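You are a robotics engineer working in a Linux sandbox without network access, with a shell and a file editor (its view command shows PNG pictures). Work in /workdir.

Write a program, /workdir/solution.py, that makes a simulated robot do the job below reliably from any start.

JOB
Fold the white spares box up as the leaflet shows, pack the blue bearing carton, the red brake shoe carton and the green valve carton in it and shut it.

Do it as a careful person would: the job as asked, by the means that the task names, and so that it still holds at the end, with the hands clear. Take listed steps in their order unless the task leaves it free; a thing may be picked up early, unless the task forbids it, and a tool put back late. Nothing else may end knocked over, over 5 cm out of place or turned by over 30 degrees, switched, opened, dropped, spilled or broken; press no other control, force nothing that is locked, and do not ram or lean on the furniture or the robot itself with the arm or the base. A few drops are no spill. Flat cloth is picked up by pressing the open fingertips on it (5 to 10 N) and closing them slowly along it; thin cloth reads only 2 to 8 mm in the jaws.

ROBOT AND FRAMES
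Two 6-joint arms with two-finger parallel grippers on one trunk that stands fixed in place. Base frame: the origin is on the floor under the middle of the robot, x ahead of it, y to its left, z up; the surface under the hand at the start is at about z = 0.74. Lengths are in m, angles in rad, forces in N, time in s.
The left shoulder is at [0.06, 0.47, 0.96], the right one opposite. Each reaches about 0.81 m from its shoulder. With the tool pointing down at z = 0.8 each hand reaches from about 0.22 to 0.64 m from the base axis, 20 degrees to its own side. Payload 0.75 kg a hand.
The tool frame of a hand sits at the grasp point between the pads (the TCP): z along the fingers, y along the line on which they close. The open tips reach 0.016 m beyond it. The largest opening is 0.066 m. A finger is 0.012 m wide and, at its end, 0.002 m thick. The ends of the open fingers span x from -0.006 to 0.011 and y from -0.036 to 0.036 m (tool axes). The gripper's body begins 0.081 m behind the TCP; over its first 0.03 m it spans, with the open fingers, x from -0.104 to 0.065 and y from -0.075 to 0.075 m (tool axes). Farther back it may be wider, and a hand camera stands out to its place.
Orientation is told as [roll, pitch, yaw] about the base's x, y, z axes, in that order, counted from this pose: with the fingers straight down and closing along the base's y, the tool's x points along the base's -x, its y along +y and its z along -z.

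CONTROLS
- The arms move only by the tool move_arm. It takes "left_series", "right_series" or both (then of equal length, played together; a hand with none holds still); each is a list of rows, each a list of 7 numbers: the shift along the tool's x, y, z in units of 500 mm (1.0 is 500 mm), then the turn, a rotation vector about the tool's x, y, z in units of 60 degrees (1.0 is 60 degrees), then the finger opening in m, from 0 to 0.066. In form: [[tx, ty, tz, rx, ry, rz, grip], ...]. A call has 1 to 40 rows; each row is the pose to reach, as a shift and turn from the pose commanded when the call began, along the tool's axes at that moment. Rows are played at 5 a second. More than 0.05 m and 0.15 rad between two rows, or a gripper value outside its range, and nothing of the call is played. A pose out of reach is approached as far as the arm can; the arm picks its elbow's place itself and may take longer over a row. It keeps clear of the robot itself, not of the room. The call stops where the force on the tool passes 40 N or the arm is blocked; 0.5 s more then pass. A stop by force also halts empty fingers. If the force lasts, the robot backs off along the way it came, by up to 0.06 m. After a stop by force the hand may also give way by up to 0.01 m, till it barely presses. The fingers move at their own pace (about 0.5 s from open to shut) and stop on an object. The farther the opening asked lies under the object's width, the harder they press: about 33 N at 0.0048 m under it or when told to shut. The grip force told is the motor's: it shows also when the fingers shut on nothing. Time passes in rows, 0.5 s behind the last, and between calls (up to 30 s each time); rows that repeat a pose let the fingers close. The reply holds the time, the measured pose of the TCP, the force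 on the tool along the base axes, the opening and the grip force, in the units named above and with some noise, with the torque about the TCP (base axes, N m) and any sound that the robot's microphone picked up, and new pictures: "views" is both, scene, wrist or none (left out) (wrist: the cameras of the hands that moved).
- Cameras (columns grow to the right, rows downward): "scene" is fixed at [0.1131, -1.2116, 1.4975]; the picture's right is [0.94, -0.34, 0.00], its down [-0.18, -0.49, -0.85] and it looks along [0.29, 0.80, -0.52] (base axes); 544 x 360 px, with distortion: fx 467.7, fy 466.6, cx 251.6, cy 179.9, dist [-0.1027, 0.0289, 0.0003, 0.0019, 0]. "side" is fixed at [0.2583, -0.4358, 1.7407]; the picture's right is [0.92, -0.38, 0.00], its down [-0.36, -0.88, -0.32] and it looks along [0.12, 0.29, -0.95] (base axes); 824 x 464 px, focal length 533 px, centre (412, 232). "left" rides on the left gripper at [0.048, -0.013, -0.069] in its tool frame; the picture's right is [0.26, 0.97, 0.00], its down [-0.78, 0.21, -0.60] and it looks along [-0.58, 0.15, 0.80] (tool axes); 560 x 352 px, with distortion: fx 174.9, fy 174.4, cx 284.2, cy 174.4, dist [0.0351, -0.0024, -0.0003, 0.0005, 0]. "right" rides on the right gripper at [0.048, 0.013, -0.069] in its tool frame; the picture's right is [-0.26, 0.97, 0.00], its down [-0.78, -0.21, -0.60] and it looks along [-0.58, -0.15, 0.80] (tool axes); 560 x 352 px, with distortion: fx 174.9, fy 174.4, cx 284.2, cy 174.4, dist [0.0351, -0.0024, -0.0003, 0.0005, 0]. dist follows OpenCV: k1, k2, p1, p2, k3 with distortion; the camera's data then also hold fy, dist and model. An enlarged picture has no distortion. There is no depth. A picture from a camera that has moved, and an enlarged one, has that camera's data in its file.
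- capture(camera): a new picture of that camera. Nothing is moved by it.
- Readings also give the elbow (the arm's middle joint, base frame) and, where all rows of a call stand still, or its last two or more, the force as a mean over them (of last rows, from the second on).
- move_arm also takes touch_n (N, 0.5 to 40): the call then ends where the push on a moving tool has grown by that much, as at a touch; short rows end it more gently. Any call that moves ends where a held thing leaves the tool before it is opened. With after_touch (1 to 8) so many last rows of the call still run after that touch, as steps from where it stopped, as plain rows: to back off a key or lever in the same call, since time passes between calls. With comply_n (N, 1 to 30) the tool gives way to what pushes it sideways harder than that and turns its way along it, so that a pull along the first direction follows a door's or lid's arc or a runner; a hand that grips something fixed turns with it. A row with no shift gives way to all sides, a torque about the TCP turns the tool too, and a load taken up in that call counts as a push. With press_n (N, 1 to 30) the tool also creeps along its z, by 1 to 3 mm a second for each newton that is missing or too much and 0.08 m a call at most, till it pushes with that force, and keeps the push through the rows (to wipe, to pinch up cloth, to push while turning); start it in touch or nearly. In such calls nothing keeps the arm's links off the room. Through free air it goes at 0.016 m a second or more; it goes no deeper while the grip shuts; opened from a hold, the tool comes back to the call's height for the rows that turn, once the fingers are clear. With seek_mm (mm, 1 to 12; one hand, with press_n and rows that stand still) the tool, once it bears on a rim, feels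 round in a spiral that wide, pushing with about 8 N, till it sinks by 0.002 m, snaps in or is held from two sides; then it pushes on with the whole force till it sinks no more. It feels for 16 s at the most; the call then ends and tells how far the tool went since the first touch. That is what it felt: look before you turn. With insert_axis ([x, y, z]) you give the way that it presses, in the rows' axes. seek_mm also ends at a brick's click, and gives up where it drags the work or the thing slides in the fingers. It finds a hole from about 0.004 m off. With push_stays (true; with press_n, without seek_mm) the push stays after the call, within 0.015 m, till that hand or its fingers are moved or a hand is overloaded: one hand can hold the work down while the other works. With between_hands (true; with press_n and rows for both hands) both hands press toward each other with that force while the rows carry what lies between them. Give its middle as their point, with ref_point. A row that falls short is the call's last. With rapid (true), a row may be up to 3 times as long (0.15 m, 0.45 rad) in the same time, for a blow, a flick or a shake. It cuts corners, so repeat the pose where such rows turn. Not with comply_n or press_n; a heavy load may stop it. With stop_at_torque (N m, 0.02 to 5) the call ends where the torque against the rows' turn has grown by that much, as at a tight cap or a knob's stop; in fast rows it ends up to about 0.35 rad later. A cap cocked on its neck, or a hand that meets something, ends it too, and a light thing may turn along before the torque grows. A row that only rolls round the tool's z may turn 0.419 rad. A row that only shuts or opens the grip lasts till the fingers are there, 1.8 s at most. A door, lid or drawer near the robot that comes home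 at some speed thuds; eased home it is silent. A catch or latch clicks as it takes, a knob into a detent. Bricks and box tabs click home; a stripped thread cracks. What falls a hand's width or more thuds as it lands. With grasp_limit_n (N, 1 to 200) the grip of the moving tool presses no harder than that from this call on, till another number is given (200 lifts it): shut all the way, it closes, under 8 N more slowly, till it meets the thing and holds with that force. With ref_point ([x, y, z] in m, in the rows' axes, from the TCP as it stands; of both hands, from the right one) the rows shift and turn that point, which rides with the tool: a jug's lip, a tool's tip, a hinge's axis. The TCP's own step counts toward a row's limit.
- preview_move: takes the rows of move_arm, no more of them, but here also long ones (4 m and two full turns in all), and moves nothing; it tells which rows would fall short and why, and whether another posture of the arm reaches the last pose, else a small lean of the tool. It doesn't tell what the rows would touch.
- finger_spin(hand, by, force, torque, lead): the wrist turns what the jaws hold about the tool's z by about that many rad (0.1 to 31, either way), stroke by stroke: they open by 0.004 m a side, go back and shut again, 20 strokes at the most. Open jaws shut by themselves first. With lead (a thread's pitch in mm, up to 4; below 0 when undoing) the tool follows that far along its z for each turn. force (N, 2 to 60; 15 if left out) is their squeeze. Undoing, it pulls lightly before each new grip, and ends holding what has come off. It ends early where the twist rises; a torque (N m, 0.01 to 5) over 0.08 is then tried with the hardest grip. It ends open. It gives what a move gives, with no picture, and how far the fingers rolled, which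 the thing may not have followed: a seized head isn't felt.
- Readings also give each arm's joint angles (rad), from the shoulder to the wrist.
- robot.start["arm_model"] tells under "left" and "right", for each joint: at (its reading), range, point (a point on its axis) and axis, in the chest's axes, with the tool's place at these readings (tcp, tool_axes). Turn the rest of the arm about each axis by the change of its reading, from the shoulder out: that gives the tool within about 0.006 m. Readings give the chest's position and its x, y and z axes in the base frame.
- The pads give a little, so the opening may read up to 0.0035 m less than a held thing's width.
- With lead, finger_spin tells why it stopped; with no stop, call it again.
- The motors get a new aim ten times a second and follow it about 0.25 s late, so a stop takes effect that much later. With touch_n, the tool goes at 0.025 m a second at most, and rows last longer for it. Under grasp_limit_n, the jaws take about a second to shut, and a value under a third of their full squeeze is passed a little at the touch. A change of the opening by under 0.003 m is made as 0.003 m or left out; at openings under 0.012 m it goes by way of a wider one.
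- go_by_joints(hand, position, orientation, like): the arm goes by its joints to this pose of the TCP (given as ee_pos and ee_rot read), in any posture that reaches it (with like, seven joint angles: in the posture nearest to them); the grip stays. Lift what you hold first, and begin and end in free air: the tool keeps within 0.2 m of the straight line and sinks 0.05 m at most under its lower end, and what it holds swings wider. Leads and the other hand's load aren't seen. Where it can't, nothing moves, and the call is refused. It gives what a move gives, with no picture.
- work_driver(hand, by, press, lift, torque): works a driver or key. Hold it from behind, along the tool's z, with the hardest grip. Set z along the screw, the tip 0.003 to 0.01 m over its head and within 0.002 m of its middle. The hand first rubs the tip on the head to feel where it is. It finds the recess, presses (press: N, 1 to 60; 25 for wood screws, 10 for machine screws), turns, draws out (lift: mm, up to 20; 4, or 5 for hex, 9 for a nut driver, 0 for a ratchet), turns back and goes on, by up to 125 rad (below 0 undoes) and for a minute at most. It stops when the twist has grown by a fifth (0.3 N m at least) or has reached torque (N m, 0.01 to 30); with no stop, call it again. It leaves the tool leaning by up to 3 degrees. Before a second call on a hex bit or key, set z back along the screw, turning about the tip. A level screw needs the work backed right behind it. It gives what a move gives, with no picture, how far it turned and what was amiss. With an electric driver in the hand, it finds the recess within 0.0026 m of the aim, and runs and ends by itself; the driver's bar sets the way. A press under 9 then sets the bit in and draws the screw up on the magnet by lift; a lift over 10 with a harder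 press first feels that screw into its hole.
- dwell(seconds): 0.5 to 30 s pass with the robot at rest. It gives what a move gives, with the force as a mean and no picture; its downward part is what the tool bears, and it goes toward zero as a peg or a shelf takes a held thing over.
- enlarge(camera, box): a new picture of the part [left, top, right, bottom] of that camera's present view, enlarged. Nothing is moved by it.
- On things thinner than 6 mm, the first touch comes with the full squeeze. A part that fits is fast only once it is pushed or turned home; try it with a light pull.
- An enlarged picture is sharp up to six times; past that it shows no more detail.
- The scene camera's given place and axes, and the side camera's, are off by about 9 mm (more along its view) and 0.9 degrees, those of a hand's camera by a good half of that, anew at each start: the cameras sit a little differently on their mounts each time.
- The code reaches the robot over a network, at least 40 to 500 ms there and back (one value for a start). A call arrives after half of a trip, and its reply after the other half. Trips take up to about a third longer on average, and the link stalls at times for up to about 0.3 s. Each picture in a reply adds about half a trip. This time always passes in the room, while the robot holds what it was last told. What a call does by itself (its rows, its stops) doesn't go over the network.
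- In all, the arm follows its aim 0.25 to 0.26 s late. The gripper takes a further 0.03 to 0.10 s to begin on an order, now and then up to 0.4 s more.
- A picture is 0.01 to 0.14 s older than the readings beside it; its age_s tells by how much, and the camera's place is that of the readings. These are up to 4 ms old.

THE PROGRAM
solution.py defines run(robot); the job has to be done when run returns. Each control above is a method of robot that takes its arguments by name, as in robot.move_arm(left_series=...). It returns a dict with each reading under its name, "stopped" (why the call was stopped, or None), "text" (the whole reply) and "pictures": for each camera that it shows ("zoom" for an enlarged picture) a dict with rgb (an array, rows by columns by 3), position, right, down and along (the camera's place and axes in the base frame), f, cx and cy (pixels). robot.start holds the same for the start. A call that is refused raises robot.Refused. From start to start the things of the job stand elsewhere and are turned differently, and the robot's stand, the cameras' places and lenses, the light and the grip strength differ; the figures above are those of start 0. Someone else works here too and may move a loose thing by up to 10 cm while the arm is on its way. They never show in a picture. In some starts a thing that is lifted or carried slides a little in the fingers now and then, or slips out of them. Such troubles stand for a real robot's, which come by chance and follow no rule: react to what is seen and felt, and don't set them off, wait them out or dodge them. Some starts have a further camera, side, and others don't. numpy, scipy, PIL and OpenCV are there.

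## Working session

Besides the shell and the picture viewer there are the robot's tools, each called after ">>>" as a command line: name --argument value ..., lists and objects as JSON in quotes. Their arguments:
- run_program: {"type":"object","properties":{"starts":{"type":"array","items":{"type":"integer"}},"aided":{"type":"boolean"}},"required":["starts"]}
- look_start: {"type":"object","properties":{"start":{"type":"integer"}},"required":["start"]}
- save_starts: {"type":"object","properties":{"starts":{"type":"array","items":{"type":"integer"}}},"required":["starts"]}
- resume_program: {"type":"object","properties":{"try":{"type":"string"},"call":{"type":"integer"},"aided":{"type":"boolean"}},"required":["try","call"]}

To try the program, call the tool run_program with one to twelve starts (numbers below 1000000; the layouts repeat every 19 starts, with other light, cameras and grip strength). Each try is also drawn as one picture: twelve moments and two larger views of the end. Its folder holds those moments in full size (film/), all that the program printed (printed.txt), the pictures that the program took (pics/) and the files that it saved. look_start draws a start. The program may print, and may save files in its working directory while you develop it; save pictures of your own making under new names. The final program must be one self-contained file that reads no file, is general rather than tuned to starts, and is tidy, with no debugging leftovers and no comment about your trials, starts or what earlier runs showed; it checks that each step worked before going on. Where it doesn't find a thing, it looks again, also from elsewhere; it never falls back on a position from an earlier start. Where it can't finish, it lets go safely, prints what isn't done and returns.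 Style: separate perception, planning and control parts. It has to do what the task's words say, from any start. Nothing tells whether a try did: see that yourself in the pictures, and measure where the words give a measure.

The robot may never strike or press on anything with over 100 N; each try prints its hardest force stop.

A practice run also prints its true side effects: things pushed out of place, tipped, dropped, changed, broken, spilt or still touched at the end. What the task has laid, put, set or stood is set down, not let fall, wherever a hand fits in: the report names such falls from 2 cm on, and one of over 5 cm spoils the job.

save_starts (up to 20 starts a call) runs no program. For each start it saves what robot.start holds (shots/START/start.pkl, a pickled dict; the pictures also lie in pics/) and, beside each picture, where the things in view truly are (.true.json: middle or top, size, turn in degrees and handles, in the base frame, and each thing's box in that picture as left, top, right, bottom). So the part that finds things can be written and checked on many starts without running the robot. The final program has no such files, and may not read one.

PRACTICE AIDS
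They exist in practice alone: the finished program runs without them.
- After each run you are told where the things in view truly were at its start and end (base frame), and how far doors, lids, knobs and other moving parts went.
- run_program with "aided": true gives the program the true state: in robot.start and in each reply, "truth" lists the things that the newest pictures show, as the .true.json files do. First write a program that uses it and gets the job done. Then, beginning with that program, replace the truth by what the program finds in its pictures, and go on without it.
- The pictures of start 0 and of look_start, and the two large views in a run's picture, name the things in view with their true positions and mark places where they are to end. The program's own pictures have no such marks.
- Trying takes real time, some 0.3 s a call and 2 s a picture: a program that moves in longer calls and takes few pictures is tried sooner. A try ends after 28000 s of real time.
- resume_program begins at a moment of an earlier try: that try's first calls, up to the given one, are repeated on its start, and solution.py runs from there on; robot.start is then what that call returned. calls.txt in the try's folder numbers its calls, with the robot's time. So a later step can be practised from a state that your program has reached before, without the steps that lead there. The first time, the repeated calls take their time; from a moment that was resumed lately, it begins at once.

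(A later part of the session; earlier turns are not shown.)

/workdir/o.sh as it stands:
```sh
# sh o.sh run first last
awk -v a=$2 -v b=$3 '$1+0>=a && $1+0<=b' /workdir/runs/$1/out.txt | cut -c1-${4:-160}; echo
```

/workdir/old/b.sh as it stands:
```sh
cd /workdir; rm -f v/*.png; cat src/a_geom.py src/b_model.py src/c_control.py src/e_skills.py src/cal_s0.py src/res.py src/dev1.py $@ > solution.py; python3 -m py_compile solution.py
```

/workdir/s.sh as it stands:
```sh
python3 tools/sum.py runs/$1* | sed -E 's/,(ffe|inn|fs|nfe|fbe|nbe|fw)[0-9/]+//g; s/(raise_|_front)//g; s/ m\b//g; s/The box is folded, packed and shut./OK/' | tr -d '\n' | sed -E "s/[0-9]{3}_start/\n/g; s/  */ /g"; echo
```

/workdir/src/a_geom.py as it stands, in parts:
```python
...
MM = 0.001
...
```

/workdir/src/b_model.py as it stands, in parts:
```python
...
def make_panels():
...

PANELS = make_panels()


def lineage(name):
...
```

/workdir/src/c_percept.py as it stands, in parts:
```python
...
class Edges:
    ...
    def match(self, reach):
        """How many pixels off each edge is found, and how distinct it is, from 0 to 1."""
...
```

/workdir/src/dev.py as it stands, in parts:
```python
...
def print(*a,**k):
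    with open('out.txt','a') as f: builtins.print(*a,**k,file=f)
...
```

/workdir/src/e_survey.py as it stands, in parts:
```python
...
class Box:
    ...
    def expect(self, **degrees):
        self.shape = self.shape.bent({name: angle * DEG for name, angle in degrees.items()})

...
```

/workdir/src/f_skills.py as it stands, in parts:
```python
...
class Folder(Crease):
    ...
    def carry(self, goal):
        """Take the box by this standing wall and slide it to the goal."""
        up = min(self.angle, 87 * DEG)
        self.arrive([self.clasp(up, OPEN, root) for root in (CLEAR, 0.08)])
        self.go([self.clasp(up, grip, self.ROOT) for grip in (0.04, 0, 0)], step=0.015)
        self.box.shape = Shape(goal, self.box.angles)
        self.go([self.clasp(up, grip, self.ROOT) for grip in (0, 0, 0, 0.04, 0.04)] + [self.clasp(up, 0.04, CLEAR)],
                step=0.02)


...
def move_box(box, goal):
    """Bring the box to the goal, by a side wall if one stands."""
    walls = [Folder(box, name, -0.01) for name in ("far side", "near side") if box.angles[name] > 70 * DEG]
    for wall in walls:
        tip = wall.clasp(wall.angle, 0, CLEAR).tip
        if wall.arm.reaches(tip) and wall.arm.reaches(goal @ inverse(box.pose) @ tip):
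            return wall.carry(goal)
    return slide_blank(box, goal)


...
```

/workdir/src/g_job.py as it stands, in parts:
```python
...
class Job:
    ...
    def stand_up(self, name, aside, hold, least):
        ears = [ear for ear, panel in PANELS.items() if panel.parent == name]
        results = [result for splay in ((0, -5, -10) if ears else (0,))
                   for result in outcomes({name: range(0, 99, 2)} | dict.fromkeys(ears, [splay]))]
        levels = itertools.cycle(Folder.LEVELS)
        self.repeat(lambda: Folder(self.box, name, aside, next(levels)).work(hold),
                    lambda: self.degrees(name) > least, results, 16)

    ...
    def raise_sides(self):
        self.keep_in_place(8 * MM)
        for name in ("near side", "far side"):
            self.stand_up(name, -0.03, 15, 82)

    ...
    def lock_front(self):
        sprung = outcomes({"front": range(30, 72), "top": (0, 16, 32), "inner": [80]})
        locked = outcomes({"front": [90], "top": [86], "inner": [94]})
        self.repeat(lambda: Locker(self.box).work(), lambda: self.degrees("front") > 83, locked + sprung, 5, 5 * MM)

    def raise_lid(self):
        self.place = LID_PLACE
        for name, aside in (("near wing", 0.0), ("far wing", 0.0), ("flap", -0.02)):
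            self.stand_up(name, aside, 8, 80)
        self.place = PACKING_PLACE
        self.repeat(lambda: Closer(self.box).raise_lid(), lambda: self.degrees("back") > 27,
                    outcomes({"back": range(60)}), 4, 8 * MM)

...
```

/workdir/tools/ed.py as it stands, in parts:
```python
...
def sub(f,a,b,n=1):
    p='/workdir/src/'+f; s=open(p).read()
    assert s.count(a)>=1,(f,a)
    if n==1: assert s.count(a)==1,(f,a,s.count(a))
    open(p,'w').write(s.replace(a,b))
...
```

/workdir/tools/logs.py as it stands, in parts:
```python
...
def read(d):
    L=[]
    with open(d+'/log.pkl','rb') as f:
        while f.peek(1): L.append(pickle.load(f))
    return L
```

```bash
cd /workdir; cat src/c_percept.py | sed -n 258,305p; cat tools/logs.py; cat > tools/wings.py <<'E'
import sys,glob,re,os
sys.path.insert(0,'/workdir/tools')
import numpy as np, logs
DEG=np.pi/180
print('run | ns fs nw fw at shut | est ns fs nw fw | margins near far | lid after swing, F, | lid next, box shift')
for d in sorted(glob.glob('/workdir/runs/0[5-9]*_*')):
    if not os.path.exists(d+'/out.txt') or not os.path.exists(d+'/log.pkl'): continue
    T=open(d+'/out.txt').read(); m=re.search(r'== shut call (\d+)',T)
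    if not m: continue
    try: L=logs.read(d)
    except Exception as e: continue
    S=[e for e in L if e['n']>int(m[1])]
    if not S or not S[0]['ang']: continue
    ks=[i for i,e in enumerate(S) if {'left_series','right_series'}<=set(e['kw']) and e['kw']['left_series'][-1][6]==0]
    if not ks: continue
    k=ks[0]; a={n:v/DEG for n,v in S[4]['ang'].items()}; e={n:v/DEG for n,v in S[5]['box'][1].items()}
    N=('near side','far side','near wing','far wing')
    mg=lambda s,w:(101.5+52*np.cos(s*DEG))-(97.2+17*np.cos(w*DEG))-2.7
    print(d[14:],'|',*['%.1f'%a[n] for n in N],'|',*['%.0f'%e[n] for n in N],'| %.1f %.1f'%(mg(a[N[0]],a[N[2]]),mg(a[N[1]],a[N[3]])),'|',*['%.0f/F%.0f'%(x['ang']['lid']/DEG,np.linalg.norm(x['reply'].get('right_wrist_force',0))) for x in S[k-5:k-2]],'| ears %.0f %.0f'%(max(x['ang']['near back ear']/DEG for x in S[:k+2]),max(x['ang']['far back ear']/DEG for x in S[:k+2])))
E
python3 tools/wings.py
```

```text
    """The shape fitted to the views, after work that may have left the creases at any of these sets of angles."""
    moving = carried_by(outcomes[0])
    for view in views:
        view.pose = view.reckoned
    shape = refine(shape, views, (16, 12, 8, 5, 3), [0.015, 0.015, 5 * DEG], {}, CAMERA_PLAY, ~moving)[0]

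    def merit(candidate):
        found, expected = support(candidate, views, moving)
        return found / (expected + 10)

    shape = max(map(shape.bent, outcomes), key=merit)
    loose = {name: 1.5 * DEG for name, angle in shape.angles.items() if angle} | dict.fromkeys(outcomes[0], 4 * DEG)
    return refine(shape, views, (4, 3, 2), [5 * MM, 5 * MM, 2 * DEG], loose, CAMERA_PLAY)[0]


def fits(shape, views, share=0.7, least=50, panels=EVERY_PANEL):
    found, expected = support(shape, views, panels)
    return found >= max(least, share * expected)


def locate_camera(shape, view):
    """Pose of a view's camera in the box frame and the covariance of that pose, or None if the box does not fit."""
    view = copy.copy(view)
    shape, normal = refine(shape, [view], (20, 16, 12, 8, 5, 3, 2), [1e-6] * 3, {}, [0.015] * 3 + [0.07] * 3)
    if not fits(shape, [view], 0.85):
        return None
    axes = np.kron(np.eye(2), shape.pose[:3, :3].T)
    return inverse(shape.pose) @ view.pose, axes @ np.linalg.inv(normal[3:, 3:] + 10 * np.eye(6)) @ axes.T


def find_fingertips(views, chain):
    """Pixels of the two open fingertips: the outermost points of what is dark in every view."""
    brightest = np.sort([view.rgb.max(2) for view in views], 0)[-2]
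    fine = cv2.resize(brightest, None, fx=3, fy=3, interpolation=cv2.INTER_CUBIC)
    dark = (np.argwhere(fine < 0.55)[:, ::-1] - 1) / 3
    tips = []
    for corner in chain.TIP + chain.CORNERS:
        pixel, ahead = views[0].project(np.array([corner, corner + 0.01 * EZ]), chain.mount)
        near = dark[np.linalg.norm(dark - pixel, axis=1) < 30]
        if not len(near):
            raise Trouble("a fingertip does not show in its hand's camera")
        run = near @ unit(ahead - pixel)
        tips.append(near[run > run.max() - 0.8].mean(0) + 0.8 * unit(ahead - pixel))
    return np.array(tips)


def fit_arms(chains, sightings, place):
    """Set the errors of both arms from sightings (hand, view, camera pose in the box frame, its covariance).
import pickle
def read(d):
    L=[]
    with open(d+'/log.pkl','rb') as f:
        while f.peek(1): L.append(pickle.load(f))
    return L
run | ns fs nw fw at shut | est ns fs nw fw | margins near far | lid after swing, F, | lid next, box shift
051_start11 | 88.8 88.8 85.1 87.2 | 89 89 86 88 | 1.2 1.9 | 4/F7 41/F29 41/F20 | ears 99 99
051_start6 | 88.9 89.0 86.7 86.4 | 89 90 87 86 | 1.6 1.4 | 4/F7 46/F12 46/F9 | ears 91 91
054_start19 | 88.8 88.8 86.6 86.8 | 89 89 87 87 | 1.7 1.7 | 3/F7 47/F10 50/F8 | ears 90 90
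054_start21 | 88.7 88.7 86.8 85.9 | 89 89 87 86 | 1.8 1.6 | 3/F7 46/F9 50/F8 | ears 90 90
054_start23 | 88.8 88.8 87.1 86.8 | 89 89 88 87 | 1.8 1.7 | 4/F7 48/F10 49/F9 | ears 90 90
054_start27 | 88.8 88.8 85.6 86.0 | 89 89 87 85 | 1.4 1.5 | 3/F7 48/F6 50/F9 | ears 90 90
054_start29 | 88.7 88.7 86.1 87.3 | 89 89 87 87 | 1.6 2.0 | 4/F8 49/F10 51/F9 | ears 90 90
054_start31 | 88.8 88.8 86.6 86.8 | 89 89 87 87 | 1.7 1.7 | 4/F7 49/F11 50/F10 | ears 90 90
054_start32 | 88.7 88.7 85.4 86.6 | 89 89 86 86 | 1.4 1.8 | 3/F7 48/F12 50/F8 | ears 90 90
054_start33 | 88.8 88.8 86.5 86.1 | 89 89 87 86 | 1.7 1.5 | 4/F7 47/F8 48/F7 | ears 90 90
054_start34 | 88.8 88.8 84.7 86.7 | 89 89 86 87 | 1.1 1.7 | 4/F8 46/F9 48/F9 | ears 90 90
054_start35 | 88.7 88.7 86.9 86.3 | 89 89 88 86 | 1.9 1.7 | 3/F7 48/F9 50/F9 | ears 90 90
054_start36 | 88.8 89.1 86.8 86.5 | 89 90 88 86 | 1.7 1.4 | 4/F8 46/F9 48/F8 | ears 90 90
057_start101 | 89.1 89.1 86.7 86.6 | 89 89 87 86 | 1.4 1.4 | 4/F7 47/F10 50/F9 | ears 90 90
057_start112 | 88.9 88.9 86.4 86.9 | 89 89 87 87 | 1.5 1.7 | 4/F7 46/F9 48/F9 | ears 90 90
057_start28 | 89.1 89.1 85.6 86.9 | 89 90 86 87 | 1.1 1.5 | 4/F6 46/F10 48/F9 | ears 90 90
057_start39 | 89.0 89.0 87.0 86.7 | 89 89 88 87 | 1.6 1.5 | 4/F7 48/F9 49/F6 | ears 90 90
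057_start41 | 89.1 89.1 86.6 86.5 | 89 89 88 86 | 1.4 1.4 | 4/F7 46/F10 48/F8 | ears 90 90
057_start43 | 89.1 89.2 86.9 86.8 | 89 90 88 87 | 1.5 1.4 | 3/F7 47/F11 49/F9 | ears 90 90
057_start44 | 89.1 89.1 86.9 87.2 | 89 90 88 87 | 1.5 1.6 | 4/F7 48/F7 50/F8 | ears 90 90
057_start45 | 89.1 89.1 87.1 85.9 | 89 89 88 86 | 1.6 1.2 | 4/F7 49/F11 50/F9 | ears 90 90
057_start49 | 89.1 89.1 87.2 86.3 | 89 90 88 87 | 1.6 1.3 | 3/F7 50/F11 51/F9 | ears 90 90
057_start56 | 89.1 89.1 86.4 86.3 | 89 90 87 86 | 1.3 1.3 | 4/F6 45/F9 46/F7 | ears 90 90
057_start57 | 89.0 89.1 86.7 86.5 | 89 89 88 87 | 1.5 1.4 | 4/F7 48/F9 49/F7 | ears 90 90
057_start70 | 89.0 89.2 87.3 87.3 | 89 90 88 87 | 1.7 1.5 | 3/F7 48/F10 49/F9 | ears 90 90
058_start200 | 89.0 89.1 86.4 87.0 | 89 90 87 87 | 1.4 1.5 | 4/F7 48/F10 49/F9 | ears 90 90
058_start202 | 89.0 89.0 86.7 86.3 | 89 90 88 86 | 1.5 1.4 | 4/F6 47/F12 49/F8 | ears 90 90
058_start204 | 89.0 88.9 87.3 86.5 | 89 89 88 86 | 1.7 1.6 | 4/F7 46/F10 48/F8 | ears 90 90
058_start205 | 89.0 90.5 86.4 86.0 | 89 91 87 86 | 1.4 -0.0 | 4/F7 40/F24 39/F15 | ears 98 98
058_start207 | 89.0 89.0 86.5 86.5 | 89 90 87 87 | 1.5 1.5 | 4/F7 45/F10 46/F9 | ears 90 90
058_start209 | 89.0 89.0 86.5 86.6 | 89 89 87 87 | 1.5 1.5 | 4/F7 48/F8 49/F8 | ears 90 90
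062_start212 | 88.9 88.9 86.3 86.9 | 89 89 87 87 | 1.5 1.7 | 4/F6 47/F11 48/F7 | ears 90 90
062_start213 | 88.9 88.9 86.9 86.8 | 89 89 88 87 | 1.7 1.6 | 4/F8 49/F11 50/F9 | ears 90 90
062_start214 | 89.0 89.0 86.8 86.1 | 89 90 88 86 | 1.6 1.4 | 3/F7 46/F10 49/F9 | ears 90 90
062_start215 | 89.1 89.0 86.7 86.9 | 89 89 88 86 | 1.4 1.6 | 4/F7 49/F11 52/F10 | ears 90 90
062_start216 | 89.0 89.0 85.9 86.8 | 89 90 87 87 | 1.3 1.6 | 4/F6 47/F12 48/F9 | ears 90 90
062_start217 | 89.0 89.0 87.0 86.3 | 89 89 88 86 | 1.6 1.4 | 4/F7 47/F9 49/F8 | ears 90 90
062_start218 | 89.0 89.0 86.6 86.4 | 89 90 87 86 | 1.5 1.4 | 4/F7 47/F10 49/F8 | ears 90 90
062_start219 | 89.0 89.0 86.5 86.2 | 89 90 87 86 | 1.5 1.4 | 4/F6 47/F10 50/F9 | ears 90 90
062_start220 | 89.1 89.1 86.8 86.9 | 89 90 88 87 | 1.5 1.5 | 3/F7 48/F11 50/F9 | ears 90 90
062_start221 | 89.1 89.1 86.6 86.5 | 89 90 87 86 | 1.4 1.4 | 4/F7 48/F11 50/F8 | ears 90 90
064_start220 | 89.1 89.1 86.9 87.0 | 89 91 88 87 | 1.5 1.5 | 62/F6 62/F5 72/F11 | ears 89 89
065_start220 | 89.1 89.1 86.9 87.0 | 89 91 88 87 | 1.5 1.5 | 61/F5 62/F5 72/F10 | ears 89 89
066_start215 | 89.1 89.1 86.8 87.0 | 89 89 88 87 | 1.5 1.5 | 48/F10 50/F8 66/F9 | ears 90 90
069_start301 | 89.0 89.0 85.9 86.6 | 89 90 87 86 | 1.3 1.5 | 47/F9 48/F9 66/F11 | ears 90 90
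069_start302 | 89.0 89.0 87.1 86.2 | 89 90 88 86 | 1.6 1.4 | 46/F9 48/F8 67/F9 | ears 90 90
069_start313 | 89.0 89.0 87.2 85.7 | 89 90 88 86 | 1.7 1.2 | 48/F11 50/F9 66/F10 | ears 90 90
069_start315 | 89.0 89.1 87.3 86.7 | 89 90 88 87 | 1.7 1.4 | 49/F11 50/F10 68/F9 | ears 90 90
069_start316 | 89.1 89.1 86.7 86.8 | 89 90 87 87 | 1.4 1.5 | 48/F10 49/F8 66/F9 | ears 90 90
069_start318 | 89.1 89.1 86.5 86.4 | 89 89 87 86 | 1.4 1.3 | 47/F11 50/F8 67/F12 | ears 90 90
079_start401 | 89.0 89.1 86.8 86.6 | 89 89 88 86 | 1.6 1.4 | 47/F9 50/F9 62/F12 | ears 90 90
079_start403 | 89.0 89.0 86.1 86.3 | 89 90 87 86 | 1.4 1.4 | 47/F11 49/F10 64/F12 | ears 90 90
079_start405 | 90.9 89.1 86.9 86.2 | 81 89 88 86 | -0.1 1.3 | 40/F26 39/F14 40/F20 | ears 96 96
079_start406 | 89.2 89.2 86.9 86.3 | 89 90 87 86 | 1.4 1.2 | 48/F11 50/F9 64/F12 | ears 90 90
079_start407 | 89.0 89.0 87.2 86.8 | 89 89 88 87 | 1.7 1.6 | 48/F9 50/F6 65/F9 | ears 90 90
079_start413 | 89.0 89.0 86.5 86.5 | 89 89 87 87 | 1.5 1.5 | 47/F9 48/F8 62/F11 | ears 90 90
079_start416 | 89.1 89.1 86.4 86.4 | 89 90 87 86 | 1.3 1.3 | 47/F7 48/F7 62/F9 | ears 90 90
```

```bash
cd /workdir; grep -n "fs \|==" runs/058_start205/out.txt | cut -c1-170 | tail -32; awk '/== shut/{f=1} f' runs/058_start205/out.txt | cut -c1-150 | head -40; echo;  awk '/== shut/{f=1} f' runs/051_start11/out.txt | cut -c1-150 | head -24
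```

```text
1:== find_box call 0 wall 0 cpu 1
6:== raise_sides call 55 wall 78 cpu 10
47:123 t209 r(110 -33 16) e(-5 -3 -7) g43.6/0 box 0.415 -0.229 -4.1 fs 8
49:128  LOOK True 273/277 err(-0.1 -0.3 -0.3) fs 7/8 ffe -0/1 fbe 0/0
53:133 t229 r(112 -32 18) e(-3 -2 -7) g47.9/0 box 0.405 -0.230 -5.0 fs 17
55:138  LOOK True 236/241 err(-0.5 -0.4 -0.4) fs 18/17 ffe -1/1 fbe -0/0
59:143 t249 r(112 -34 17) e(-2 -4 -5) g45.5/10 F23 box 0.395 -0.230 -6.6 fs 64
60:144 t253 r(130 -31 99) e(3 -1 -0) g66.0/0 box 0.392 -0.230 -6.4 fs 30
61:148  LOOK True 250/256 err(-0.1 -0.4 -0.3) fs 29/30 ffe 1/1 fbe 1/0
68:160 t281 r(107 -29 27) e(1 1 -2) g2.0/33 fs 78
70:162 t285 r(82 -31 19) e(4 -1 3) g3.0/33 box 0.416 -0.230 -1.1 fs 140 fbe -4 ffe -4
71:163 t300 fs 144 fbe -17 ffe -17
72:164 t304 r(104 -29 97) e(-1 1 -4) g39.9/0 box 0.418 -0.233 0.8 fs 86 fbe -5 ffe -5
73:168  LOOK True 340/348 err(0.4 -0.1 -0.5) fs 86/86 ffe -5/-5 fbe -7/-5
74:== turn_ears_in call 168 wall 324 cpu 22
81:180 t342 r(83 37 31) e(-0 0 -1) g1.7/33 inner 2 front -4 top 2 fs 87 ffe 154
89:195 t379 r(83 -39 31) e(0 -2 -1) g2.0/33 fs 86 fbe 154
107:== raise_front call 228 wall 498 cpu 27
157:== make_room call 314 wall 664 cpu 32
164:== lock_front call 323 wall 671 cpu 33
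178:342 t682 l(41 75 22) e(1 -3 2) g12.2/14 F23 top 48 fs 87
187:351 t697 l(42 80 19) e(2 2 -0) g8.6/14 r(-73 79 53) e(2 -3 -3) g0.0/23 F28 inner 102 top 78 fs 89
194:== raise_lid call 360 wall 733 cpu 34
287:== pack call 518 wall 1003 cpu 47
395:666 t1288 r(102 -10 17) e(1 0 0) g1.7/33 fs 90 blue [0.324, -0.033, 0.752] 106.0 red [0.42, -0.049, 0.752] -75.0 tilt 178
401:== shut call 674 wall 1213 cpu 52
415:691 t1338 r(-19 -111 173) e(-2 -1 -3) g65.7/0 nbe 89 lid 21 fs 89
== shut call 674 wall 1213 cpu 52
678  LOOK True 341/345 err(1.5 1.2 -0.4) back 34/35
679 t1310 l(1 94 85) e(1 -1 2) g7.6/0
681 t1313 l(2 80 50) e(2 -0 -3) g8.9/4
682 t1317 r(-0 -291 103) e(-0 0 1) g0.0/24
683 t1322 r(0 -81 101) e(0 2 1) g0.0/24 back 88 lid 4
684 t1325 r(1 -65 70) e(1 3 8) g61.7/3 F24 back 91 lid 40 fbe 91
685 t1328 l(3 101 115) e(3 1 0) g0.0/26 box 0.382 -0.079 12.1 nbe 94 fbe 94 fw 84 red [0.44, -0.067, 0.752] -78.0 tilt 180 green [0.371, -0.132, 0.752
686 t1329 r(6 -59 62) e(6 4 13) g66.0/1 F25 box 0.383 -0.067 11.3 blue [0.363, -0.028, 0.752] 102.0 red [0.442, -0.055, 0.752] -79.0 tilt 180 green [0
687 t1332 l(-11 56 100) e(-11 -8 5) g0.0/26
688 t1334 l(-12 61 65) e(-12 -8 4) g0.0/26 r(11 -56 63) e(11 5 23) g66.0/1 box 0.386 -0.063 11.5 nbe 98 fbe 98 blue [0.366, -0.024, 0.752] 102.0 red [
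Starting this step afresh: stopped in row 5 (right hand): the force on the tool passed its limit at 40 N (the readings are from after the stop); the c
689 t1335 r(12 -56 64) e(1 -0 1) g65.7/0 nbe 96 lid 37 fbe 96
690 t1336 r(8 -94 116) e(-2 -1 -1) g65.7/0 box 0.382 -0.039 9.9 back 62 lid 24 fw 79 blue [0.362, 0.0, 0.752] 100.0 red [0.441, -0.028, 0.752] -80.0 t
691 t1338 r(-19 -111 173) e(-2 -1 -3) g65.7/0 nbe 89 lid 21 fs 89
692 t1339 l(-12 61 65) e(0 0 -0) g11.9/0
693 t1341 l(-11 100 120) e(-1 1 3) g24.1/0
694 t1343 l(-22 128 183) e(-0 -0 4) g36.0/0 back 53
695 t1345 back 45 lid 20 fbe 89
698  LOOK True 331/345 err(2.0 0.9 -0.5) back 45/45 lid 20/20 fw 85/79
699 t1357 r(-101 -12 83) e(2 -2 2) g65.7/0
701 t1360 r(-100 -12 16) e(1 -2 -0) g1.7/33 box 0.382 -0.039 8.7
702 t1363 r(-99 -10 100) e(4 0 -1) g39.9/0 box 0.379 -0.076 12.8 blue [0.357, -0.039, 0.752] 103.0 red [0.437, -0.063, 0.752] -77.0 tilt 180 green [0.
706  LOOK True 367/383 err(2.1 -0.3 -0.3) fw 84/79
707 t1373 l(0 98 85) e(0 3 1) g7.3/0
709 t1376 l(0 79 50) e(0 -1 -3) g8.9/5
710 t1380 r(5 -286 101) e(5 5 -0) g0.0/26
711 t1385 r(-1 -81 99) e(-1 2 -1) g0.0/26 back 79 lid 24
712 t1388 r(-1 -66 69) e(-1 2 6) g61.4/3 back 90 lid 40
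713 t1391 l(-1 100 113) e(-1 -0 -2) g0.0/26 box 0.383 -0.076 13.0 nbe 92 inner 94 fbe 92 blue [0.361, -0.038, 0.752] 103.0 red [0.441, -0.062, 0.752] 
714 t1392 r(6 -60 64) e(6 3 15) g66.0/6 F30 box 0.384 -0.066 12.4 blue [0.362, -0.028, 0.752] 103.0 red [0.442, -0.053, 0.752] -78.0 tilt 180 green [0
715 t1395 l(-14 57 98) e(-14 -6 3) g0.0/26
716 t1397 l(-13 62 63) e(-13 -7 2) g0.0/26 r(12 -55 64) e(12 6 24) g66.0/6 F37 box 0.388 -0.059 12.4 nbe 94 fbe 94 blue [0.366, -0.021, 0.752] 103.0 r
717 t1398 l(-2 114 82) e(-2 1 -1) g0.0/26
718 t1400 r(13 -54 64) e(13 6 32) g64.7/3 fw 78 STOP stopped in row 3 (right hand): the force on the tool passed its limit at 40 N (the readings are f
Starting this step afresh: stopped in row 3 (right hand): the force on the tool passed its limit at 40 N (the readings are from after the stop); the c
719 t1400 r(13 -54 65) e(0 0 0) g64.4/0
720 t1402 r(9 -92 116) e(-3 -1 -2) g64.4/0 box 0.383 -0.035 11.0 back 63 lid 24 fbe 89 blue [0.362, 0.003, 0.752] 102.0 red [0.441, -0.023, 0.752] -79
721 t1404 r(-20 -110 174) e(-3 -2 -2) g64.4/0 lid 22
722 t1405 l(-2 115 82) e(0 -1 0) g11.9/0

== shut call 485 wall 860 cpu 39
489  LOOK True 336/375 err(0.9 0.9 -0.4) top 83/78 back 38/39
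490 t1001 l(-0 96 86) e(-0 1 2) g7.0/0
492 t1003 l(-0 80 50) e(-0 0 -3) g8.3/4
493 t1007 r(1 -290 104) e(1 1 3) g0.0/24
494 t1012 r(-2 -81 99) e(-2 2 -1) g0.0/23 back 89 lid 4
495 t1015 r(-1 -62 75) e(-1 3 9) g50.2/0 F29 back 91 nbe 93 fbe 94 lid 41
496 t1018 l(1 99 117) e(1 -1 2) g0.0/26 nbe 99 fbe 99 green [0.372, -0.126, 0.752] -79.0
497 t1020 r(-0 -56 52) e(-0 6 2) g59.9/2 box 0.388 -0.080 10.9 nbe 95 fbe 95 lid 62 nw 87 blue [0.35, -0.058, 0.752] 101.0 red [0.417, -0.057, 0.752] 
498 t1023 l(-1 61 99) e(-0 -2 4) g0.0/26 nbe 92 fbe 92 flap 108
499 t1024 l(-6 65 65) e(-6 -4 4) g0.0/26 r(0 -56 40) e(0 4 0) g63.5/2 back 87 nbe 89 lid 82 flap 113
500 t1026 l(-1 113 84) e(-1 -1 1) g0.0/26 lid 83 flap 93
501 t1028 r(1 -56 29) e(1 4 -4) g64.4/4 lid 95 flap 87
502 t1036 fbe 90
503 t1039 r(1 -92 150) e(1 1 -0) g66.1/0
504 t1042 ns 90
507  LOOK True 248/257 err(1.8 1.0 -0.1) top 83/78 back 88/88 lid 96/95 fs 94/90
The box is folded, packed and shut.
```

```bash
cd /workdir; cat src/d_control.py
```

```text
# ======================================================================================
# Control
# ======================================================================================

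DOWN = np.diag([-1.0, 1.0, -1.0])


def read_pose(reply, hand):
    roll, pitch, yaw = reply[hand + "_ee_rot"]
    return pose(reply[hand + "_ee_pos"], rot(EZ * yaw) @ rot(EY * pitch) @ rot(EX * roll) @ DOWN)


class Arm:
    """One arm: what it reads, what it was told, and how far its soft joints trail."""

    SAG = np.array([0, -0.0007, 0, 0, -0.008, 0])
    FRICTION = np.array([0.002, 0.007, 0.009, 0.004, 0.004, 0.003])
    LOAD_FRICTION = np.array([0, 0.0008, 0, 0, 0, 0])
    STIFFNESS = np.array([50.0, 280.0, 240.0, 80.0, 45.0, 12.0])

    def __init__(self, name, start, picture):
        self.name = name
        chest = pose(start["chest position"], np.array(start["chest axes"]).T)
        axes = np.column_stack([picture[axis] for axis in ("right", "down", "along")])
        camera = pose(picture["position"], orthonormal(axes))
        self.chain = Chain(start["arm_model"][name], chest, inverse(read_pose(start, name)) @ camera)
        self.white = None
        self.read(start)
        self.grip = float(np.clip(self.opening, 0, OPEN))
        self.restart()

    def read(self, reply):
        self.reading = read_pose(reply, self.name)
        self.opening = reply[self.name + "_opening"]
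        self.force = np.array(reply[self.name + "_wrist_force"])
        self.squeeze = reply[self.name + "_grasp_force"]
        q = np.array(reply[self.name + "_joint angles"])[Chain.JOINTS]
        tool, points, axes = self.chain.links(q)
        jacobian, miss = cross(axes, tool[:3, 3] - points).T, (self.reading - tool)[:3, 3]
        self.q = q + jacobian.T @ np.linalg.solve(jacobian @ jacobian.T + 0.01 * np.eye(3), miss)

    def restart(self):
        """The robot takes the measured pose as the commanded one."""
        self.aim = self.reading
        self.wanted_q = self.q
        self.sense = np.zeros(6)
        self.push = np.zeros(3)
        self.trims = 0

    def trim(self):
        """In free air: average the misses since the last restart into the commanded pose. Gives the change."""
        self.trims += 1
        change = pose_gap(self.reading, self.chain.links(self.wanted_q)[0]) / self.trims
        self.aim = nudged(self.aim, change)
        self.wanted_q = self.wanted_q + (self.q - self.wanted_q) / self.trims
        return np.linalg.norm(change[:3]) + 0.1 * np.linalg.norm(change[3:])

    @property
    def tip(self):
        return self.chain.tip_pose(self.q)

    @property
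    def wanted(self):
        return self.chain.tip_pose(self.wanted_q)

    def row(self, q, grip, push, origin):
        """The row that brings the joints to q and the tip to push, led by as much as they will trail."""
        self.sense = np.clip(self.sense + (q - self.wanted_q) / 0.002, -1, 1)
        load = self.chain.load(q)
        lead = self.SAG * load + self.sense * (self.FRICTION + self.LOAD_FRICTION * abs(load))
        tool, points, axes = self.chain.links(q)
        lead += cross(axes, apply(tool, Chain.TIP) - points) @ push / self.STIFFNESS
        gap = pose_gap(self.chain.links(np.clip(q + lead, *(self.chain.limits + [0.003, -0.003]).T))[0], self.aim)
        self.aim = nudged(self.aim, gap / max(1, np.linalg.norm(gap[:3]) / 0.049, np.linalg.norm(gap[3:]) / 0.148))
        self.wanted_q, self.grip, self.push = q, grip, push
        step = inverse(origin) @ self.aim
        return [*map(float, step[:3, 3] / 0.5), *map(float, rotvec(step[:3, :3]) / (60 * DEG)), float(grip)]

    def grasp_axes(self, along, closing):
        """Tool orientation for these fingers, of the two possible the one that leaves the wrist least rolled."""
        axes = tool_axes(along, closing)
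        outward = unit([1.0, -np.sign(self.chain.points[0, 1]), 0.0])
        return axes if axes[:, 0] @ (outward + EZ) < 0 else tool_axes(along, -closing)

    def outward(self, point):
        """The level direction from the shoulder to a point."""
        return unit((point - self.chain.points[0]) * [1, 1, 0])

    def reaches(self, tip):
        """Whether the tip gets there with the elbow and the wrist still bent."""
        q, miss = self.chain.solve(tip, self.chain.rest)
        return miss < MM and q[2] > 0.65 and q[4] > 0.2 and bool(np.all(abs(q[:, None] - self.chain.limits) > 0.03))


class Way:
    """A waypoint: true pose of the tip frame, finger opening, and the force that the tip is to exert."""

    def __init__(self, tip, grip, push=(0.0, 0.0, 0.0)):
        self.tip, self.grip, self.push = tip, float(np.clip(grip, 0, OPEN)), np.array(push, float)


class Rig:
    """The robot: turns waypoints into rows and keeps the readings."""

    def __init__(self, robot):
        self.robot = robot
        self.clicks = 0
        self.arms = {hand: Arm(hand, robot.start, robot.start["pictures"][hand]) for hand in HANDS}

    def call(self, control, **arguments):
        try:
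            reply = getattr(self.robot, control)(**arguments)
        except self.robot.Refused as refusal:
            raise Trouble(f"the robot refuses: {refusal}") from refusal
        self.clicks += str(reply.get("heard", "")).count("click")
        if "left_ee_pos" in reply:
            for arm in self.arms.values():
                arm.read(reply)
        return reply

    def plan(self, hand, ways, step, turn):
        """Joint readings, opening and push for each row along straight lines through the waypoints."""
        arm = self.arms[hand]
        tip, q, push, rows = arm.wanted, arm.wanted_q, arm.push, []
        for way in ways:
            gap = pose_gap(way.tip, tip)
            lengths = np.linalg.norm([gap[:3], gap[3:], way.push - push], axis=1) / [step, turn, 4.0]
            count = max(1, int(np.ceil(lengths.max())))
            for part in np.arange(1, count + 1) / count:
                q, miss = arm.chain.solve(nudged(tip, gap * part), q)
                if miss > 3 * MM:
                    raise Trouble(f"the {hand} hand cannot reach {way.tip[:3, 3].round(3)}")
                rows.append((q, way.grip, push + (way.push - push) * part))
            tip, push = way.tip, way.push
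        return rows

    def move(self, left=None, right=None, step=0.04, turn=0.13, carrying=False, **options):
        """Move through the waypoints. Card that slackens in the jaws stops a call, too; then the move goes on."""
        plans = {hand: self.plan(hand, ways, step, turn) for hand, ways in zip(HANDS, (left, right)) if ways}
        first, count, pauses = 0, max(map(len, plans.values())), 0
        while first < count:
            for hand, rows in plans.items():
                arm, origin = self.arms[hand], self.arms[hand].aim
                options[hand + "_series"] = [arm.row(*rows[min(i, len(rows) - 1)], origin)
                                             for i in range(first, min(count, first + 40))]
            reply = self.call("move_arm", **options)
            stop = reply["stopped"]
            short = [hand for hand in plans if any(key.startswith(hand + " hand out of reach") for key in reply)]
            for hand in HANDS if stop else short:
                arm = self.arms[hand]
                plans.setdefault(hand, [(arm.wanted_q, arm.grip, arm.push)])
                arm.restart()
            slack = re.search(r"row (\d+).*held thing left", stop or "")
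            if short or (stop and (carrying or not slack or pauses > 5)):
                raise Trouble(stop or f"the {short[0]} hand falls short")
            first = min(first + int(slack[1]), count - 1) if stop else first + 40
            pauses += bool(stop)

    def travel(self, **ways):
        """Move through free air, and make good what the hands miss their last waypoints by."""
        for _ in range(3):
            self.move(**ways)
            if max([self.arms[hand].trim() for hand in ways]) < 5 * MM:
                return
            ways = {hand: path[-1:] for hand, path in ways.items()}

    def let_go(self):
        """Ease the jaws open and draw both hands back and up. One may have to wait for the other."""
        for hand in ("right", "left", "right"):
            arm = self.arms[hand]
            for shift in (0 * EZ, 0.02 * EZ - 0.05 * arm.tip[:3, 2], 0.06 * EZ - 0.03 * arm.outward(arm.tip[:3, 3])):
                with contextlib.suppress(Trouble):
                    if arm.tip[2, 3] < TABLE + 0.16:
                        self.move(**{hand: [Way(pose(shift) @ arm.tip, arm.opening + 0.012)] * 2}, step=0.015,
                                  grasp_limit_n=200)
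        for arm in self.arms.values():
            if arm.tip[2, 3] > TABLE + 0.07:
                arm.trim()

    def wait(self, seconds):
        self.call("dwell", seconds=seconds)

    def view(self, hand, part=None):
        """A new picture of a hand's camera, or of a part of it, enlarged."""
        reply = self.call("capture", camera=hand) if part is None else self.call("enlarge", camera=hand, box=part)
        picture, arm = reply["pictures"][hand if part is None else "zoom"], self.arms[hand]
        if arm.white is None:
            arm.white = white_of(picture)
        return View(picture, arm.white, arm.chain, arm.q)
```

```bash
cd /workdir; sh o.sh 058_start205 660 674 200; cat > tools/carries.py <<'E'
import sys,glob,re,os
sys.path.insert(0,'/workdir/tools')
import numpy as np, logs, collections
DEG=np.pi/180
R=collections.defaultdict(list)
for d in sorted(glob.glob('/workdir/runs/0[5-9]*_*')):
    if d[14:17]<(sys.argv[1] if len(sys.argv)>1 else '057') or not os.path.exists(d+'/out.txt') or not os.path.exists(d+'/log.pkl'): continue
    T=open(d+'/out.txt').read(); m=re.search(r'== raise_lid call (\d+)',T); p=re.search(r'== pack call (\d+)',T)
    if not m: continue
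    L={e['n']:e for e in logs.read(d)}
    for l in T.split('\n'):
        g=re.match(r'(\d+) t\d+ r\((-?\d+) (-?\d+) (\d+)\) e\(.*?\) g([\d.]+)/',l)
        if g and int(g[1])>int(m[1]) and 92<abs(int(g[2]))<110 and abs(int(g[3])+10)<12 and int(g[4])<25 and float(g[5])<4:
            n=int(g[1]); s='near side' if int(g[2])<0 else 'far side'
            if not L[n]['ang'] or n+5 not in L: continue
            t=re.search(r'box \S+ \S+ \S+ tilt (\d+)',l)
            R[s,bool(p and n>int(p[1]))].append('%s:%.1f>%.1f>%.1f t%s'%(d[-3:].strip('t'),L[n-2]['ang'][s]/DEG,L[n]['ang'][s]/DEG,L[n+5]['ang'][s]/DEG,t[1] if t else '0'))
for k,v in R.items(): print(k,len(v),' '.join(v[-40:]))
E
python3 tools/carries.py; cat src/e_a_plan.py | head -30
```

```text
663  LOOK True 265/270 err(1.5 1.2 -0.4)
664 t1285 r(102 -12 76) e(1 -2 -6) g66.0/0
666 t1288 r(102 -10 17) e(1 0 0) g1.7/33 fs 90 blue [0.324, -0.033, 0.752] 106.0 red [0.42, -0.049, 0.752] -75.0 tilt 178
667 t1291 r(102 -12 97) e(2 -2 -4) g39.9/0 box 0.381 -0.081 11.8 blue [0.361, -0.043, 0.752] 102.0 red [0.439, -0.07, 0.752] -79.0 tilt 180 green [0.369, -0.135, 0.752] -70.0
671  LOOK True 332/343 err(1.4 1.0 -0.4)
672 t1299 l(-7 396 272) e(-1 5 2) g66.0/0
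673 t1302 r(-19 14 230) e(1 -1 -0) g65.7/0
674  INSIDE green 266 [-45. -81.] [  1. -20.] blue 315 [-36.  10.] [11. 71.] red 421 [ 32. -40.] [83. 37.]

('near side', False) 104 218:89.2>88.9>88.9 t1 218:89.0>89.0>89.0 t1 218:89.0>89.0>89.0 t1 219:89.1>89.0>89.0 t1 219:89.0>88.9>88.9 t1 220:89.2>89.0>89.0 t1 220:89.0>89.0>89.0 t1 221:89.2>88.9>89.0 t1 221:89.0>89.0>89.0 t2 221:89.0>89.0>89.0 t2 301:89.1>88.9>88.9 t1 301:89.0>89.0>89.0 t1 302:89.1>89.0>89.0 t1 302:89.0>89.0>89.0 t1 313:89.1>88.9>88.9 t1 313:89.0>89.0>89.0 t1 315:89.2>88.9>89.0 t3 315:89.0>89.0>89.0 t1 316:89.2>89.0>89.0 t1 316:89.0>89.0>89.0 t1 318:89.2>89.1>89.0 t1 318:89.0>89.0>89.0 t1 401:89.1>89.0>89.0 t1 401:89.0>89.0>89.0 t1 403:89.1>89.0>89.0 t1 403:89.0>89.0>89.0 t1 403:89.0>89.0>89.0 t1 405:89.2>89.7>89.5 t10 405:89.4>91.4>91.4 t15 405:91.4>91.0>90.9 t12 406:89.1>89.1>89.1 t1 407:89.1>88.9>88.9 t1 407:89.0>89.0>89.0 t1 407:89.0>89.0>89.0 t1 413:89.1>88.9>88.9 t1 413:88.9>88.9>88.9 t1 413:88.9>88.9>88.9 t1 416:89.2>89.0>89.0 t1 416:89.0>89.0>89.0 t2 416:89.0>89.0>89.0 t2
('far side', False) 36 101:89.1>89.1>89.1 t0 112:89.0>89.0>89.0 t0 28:89.2>89.1>89.1 t0 28:89.1>89.1>89.1 t0 41:89.1>89.1>89.1 t0 43:89.1>89.1>89.2 t0 44:89.2>89.1>89.1 t0 45:89.0>89.0>89.0 t0 49:89.1>89.1>89.2 t0 56:89.0>89.0>89.1 t0 57:89.1>89.1>89.1 t0 57:89.0>89.0>89.2 t0 70:89.0>89.0>89.2 t0 202:89.1>89.1>89.1 t0 203:89.1>89.1>89.1 t0 205:89.2>89.1>89.1 t0 205:89.0>89.0>89.0 t0 206:89.0>89.0>89.0 t0 207:89.0>89.0>89.0 t0 208:88.9>88.9>89.0 t0 210:89.2>89.1>89.1 t0 211:89.0>89.0>89.0 t0 214:89.0>88.9>88.9 t1 216:89.0>89.0>89.0 t1 219:89.0>89.0>89.0 t1 219:88.9>88.9>88.9 t1 220:89.1>89.0>89.0 t1 301:89.1>89.0>89.0 t1 301:89.0>89.0>89.0 t1 302:89.0>88.9>88.9 t1 313:89.2>89.0>89.0 t1 315:89.1>89.0>89.0 t1 315:89.0>89.0>89.0 t2 318:89.1>89.0>89.0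 t1 406:89.2>89.1>89.1 t1 413:89.0>88.9>88.9 t1
('far side', True) 23 202:89.1>89.1>89.1 t0 202:89.1>89.0>89.0 t0 203:89.1>89.1>89.1 t0 204:89.0>88.9>88.9 t0 204:88.9>88.9>88.9 t0 204:88.9>88.9>88.9 t0 204:89.0>88.8>88.8 t0 205:89.1>89.0>89.0 t0 205:89.0>90.1>90.0 t0 205:90.0>90.5>90.5 t0 206:89.0>89.2>89.3 t0 206:89.3>89.4>89.5 t0 206:89.5>89.5>89.8 t0 208:89.0>88.9>88.9 t0 208:88.9>88.9>88.9 t0 208:88.9>88.9>88.9 t0 210:89.1>89.0>89.0 t0 210:89.0>89.1>89.1 t0 210:89.1>89.0>89.0 t0 211:89.0>89.0>89.0 t0 211:89.0>88.9>88.9 t0 211:88.9>88.9>88.9 t0 215:89.1>88.9>88.9 t1
('near side', True) 9 202:89.0>89.1>89.0 t0 202:89.0>89.1>89.0 t0 205:89.1>89.0>89.0 t0 205:89.0>89.0>89.0 t0 205:89.0>89.1>89.0 t0 205:89.0>89.0>89.0 t0 405:89.8>88.9>88.9 t7 405:88.9>88.8>88.8 t7 405:88.9>88.8>88.8 t6


# ======================================================================================
# Planning
# ======================================================================================
# The box is worked at four places that suit the arms' reach: there the right hand gets at the side walls, at the ears
# and the front wall, and at the lid's wings and flap; at the last the left hand gets at the front wall and the inside.

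SIDE_PLACE = pose([0.41, -0.235, TABLE])
EAR_PLACE = pose([0.388, -0.248, TABLE])
LID_PLACE = pose([0.43, -0.115, TABLE], rot(EZ * -6 * DEG))
PACKING_PLACE = pose([0.378, -0.085, TABLE], rot(EZ * 11 * DEG))
BERTHS = {"green": (-0.022, -0.042), "blue": (-0.032, 0.026), "red": (0.034, 0.014)}


def outcomes(degrees):
    """All sets of crease angles that can be put together from these choices for each crease."""
    return [dict(zip(degrees, np.multiply(each, DEG))) for each in itertools.product(*degrees.values())]


def least_lean(arm, tip_at):
    """The smallest lean at which the arm reaches a pose, which is given as a function of the lean."""
    for lean in np.arange(0, 46, 3) * DEG:
        if arm.reaches(tip_at(lean)):
            return lean
    raise Trouble(f"the {arm.name} hand does not reach that far")


def stand(arm, point, lean, push=0.0, grip=0.0, swing=0.0):
    """Waypoint for fingertips that press down on a point and lean toward the arm's shoulder, or `swing` beside it."""
```

```bash
cd /workdir; cat > /tmp/ed1.py <<'E'
exec(open('/workdir/tools/ed.py').read())
sub('src/f_skills.py','''        """Take the box by this standing wall and slide it to the goal."""
        up = min(self.angle, 87 * DEG)
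''','''        """Take the box by this standing wall and slide it to the goal.

        The wall is held leaning out a little: left leaning in, it would stand in the way of the lid's wing.
        """
        up = 87 * DEG
''')
sub('src/g_job.py','''locked + sprung, 5, 5 * MM)
''','''locked + sprung, 5, 5 * MM)
        self.box.expect(**dict.fromkeys(SIDES, 89))
''')
sub('src/g_job.py','''        for name in ("near side", "far side"):
''','''        for name in SIDES:
''')
sub('src/g_job.py','''        for name, aside in (("near wing", 0.0), ("far wing", 0.0), ("flap", -0.02)):
            self.stand_up(name, aside, 8, 80)
''','''        for name, aside, least in (("near wing", 0.0, 84), ("far wing", 0.0, 83), ("flap", -0.02, 80)):
            self.stand_up(name, aside, 8, least)
''')
sub('src/f_skills.py','''for name in ("far side", "near side") if''','''for name in SIDES[::-1] if''')
sub('src/b_model.py','''PANELS = make_panels()
''','''PANELS = make_panels()
SIDES = ("near side", "far side")
''')
E
cat tools/ed.py; python3 /tmp/ed1.py; for r in 057 058 062 069 079; do sh s.sh $r | grep -o "[nf]w[78][0-9] " ; done | sort | uniq -c; cat b.sh
```

```text
import re
def sub(f,a,b,n=1):
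    p='/workdir/src/'+f; s=open(p).read()
    assert s.count(a)>=1,(f,a)
    if n==1: assert s.count(a)==1,(f,a,s.count(a))
    open(p,'w').write(s.replace(a,b))
def block(f,start,end,new):
    p='/workdir/src/'+f; s=open(p).read(); i=s.index(start); j=s.index(end,i+1) if end else len(s)
    open(p,'w').write(s[:i]+new+s[j:])
      1 fw82 
     24 fw87 
     65 fw88 
      6 fw89 
      7 nw86 
     39 nw87 
cd /workdir; rm -f v/*.png; cat src/[a-z]_*.py src/dev.py $@ > solution.py; python3 -m py_compile solution.pyTraceback (most recent call last):
  File "/tmp/ed1.py", line 2, in <module>
    sub('src/f_skills.py','''        """Take the box by this standing wall and slide it to the goal."""
    ~~~^^^^^^^^^^^^^^^^^^^^^^^^^^^^^^^^^^^^^^^^^^^^^^^^^^^^^^^^^^^^^^^^^^^^^^^^^^^^^^^^^^^^^^^^^^^^^^^^
            up = min(self.angle, 87 * DEG)
            ^^^^^^^^^^^^^^^^^^^^^^^^^^^^^^
    ...<4 lines>...
            up = 87 * DEG
            ^^^^^^^^^^^^^
    ''')
    ^^^^
  File "<string>", line 3, in sub
FileNotFoundError: [Errno 2] No such file or directory: '/workdir/src/src/f_skills.py'
```

```bash
cd /workdir; sed -i "s#'src/#'#; s/0.0, 84), (\"far wing\", 0.0, 83)/0.0, 83), (\"far wing\", 0.0, 83)/" /tmp/ed1.py; python3 /tmp/ed1.py; for r in 057 058 062 069 079; do sh s.sh $r | grep -o ".\{60\}fw82.\{40\}" ; done; cat src/[a-z]_*.py > solution.py; python3 -m py_compile solution.py; awk 'length>120' solution.py; python3 -m pyflakes solution.py 2>&1 | head; grep -n "open(\|pickle\|truth" solution.py; wc -l solution.py; cp solution.py old/solution_b.py; timeout 500 python3 tools/mock.py 3 2>&1 | tail -3; cmp solution.py old/solution_b.py
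```

```text
: bac34 FORCE@688 bac45,lid20 fw84/79 FORCE@718 bac44,lid22 fw82 FORCE@748 bac44,lid21 Stopped, as the c
python3.13: No module named pyflakes
1750 solution.py
Stopped, as the lid does not stay shut. Not done: shutting the box.
3 mock ok 850 300
```

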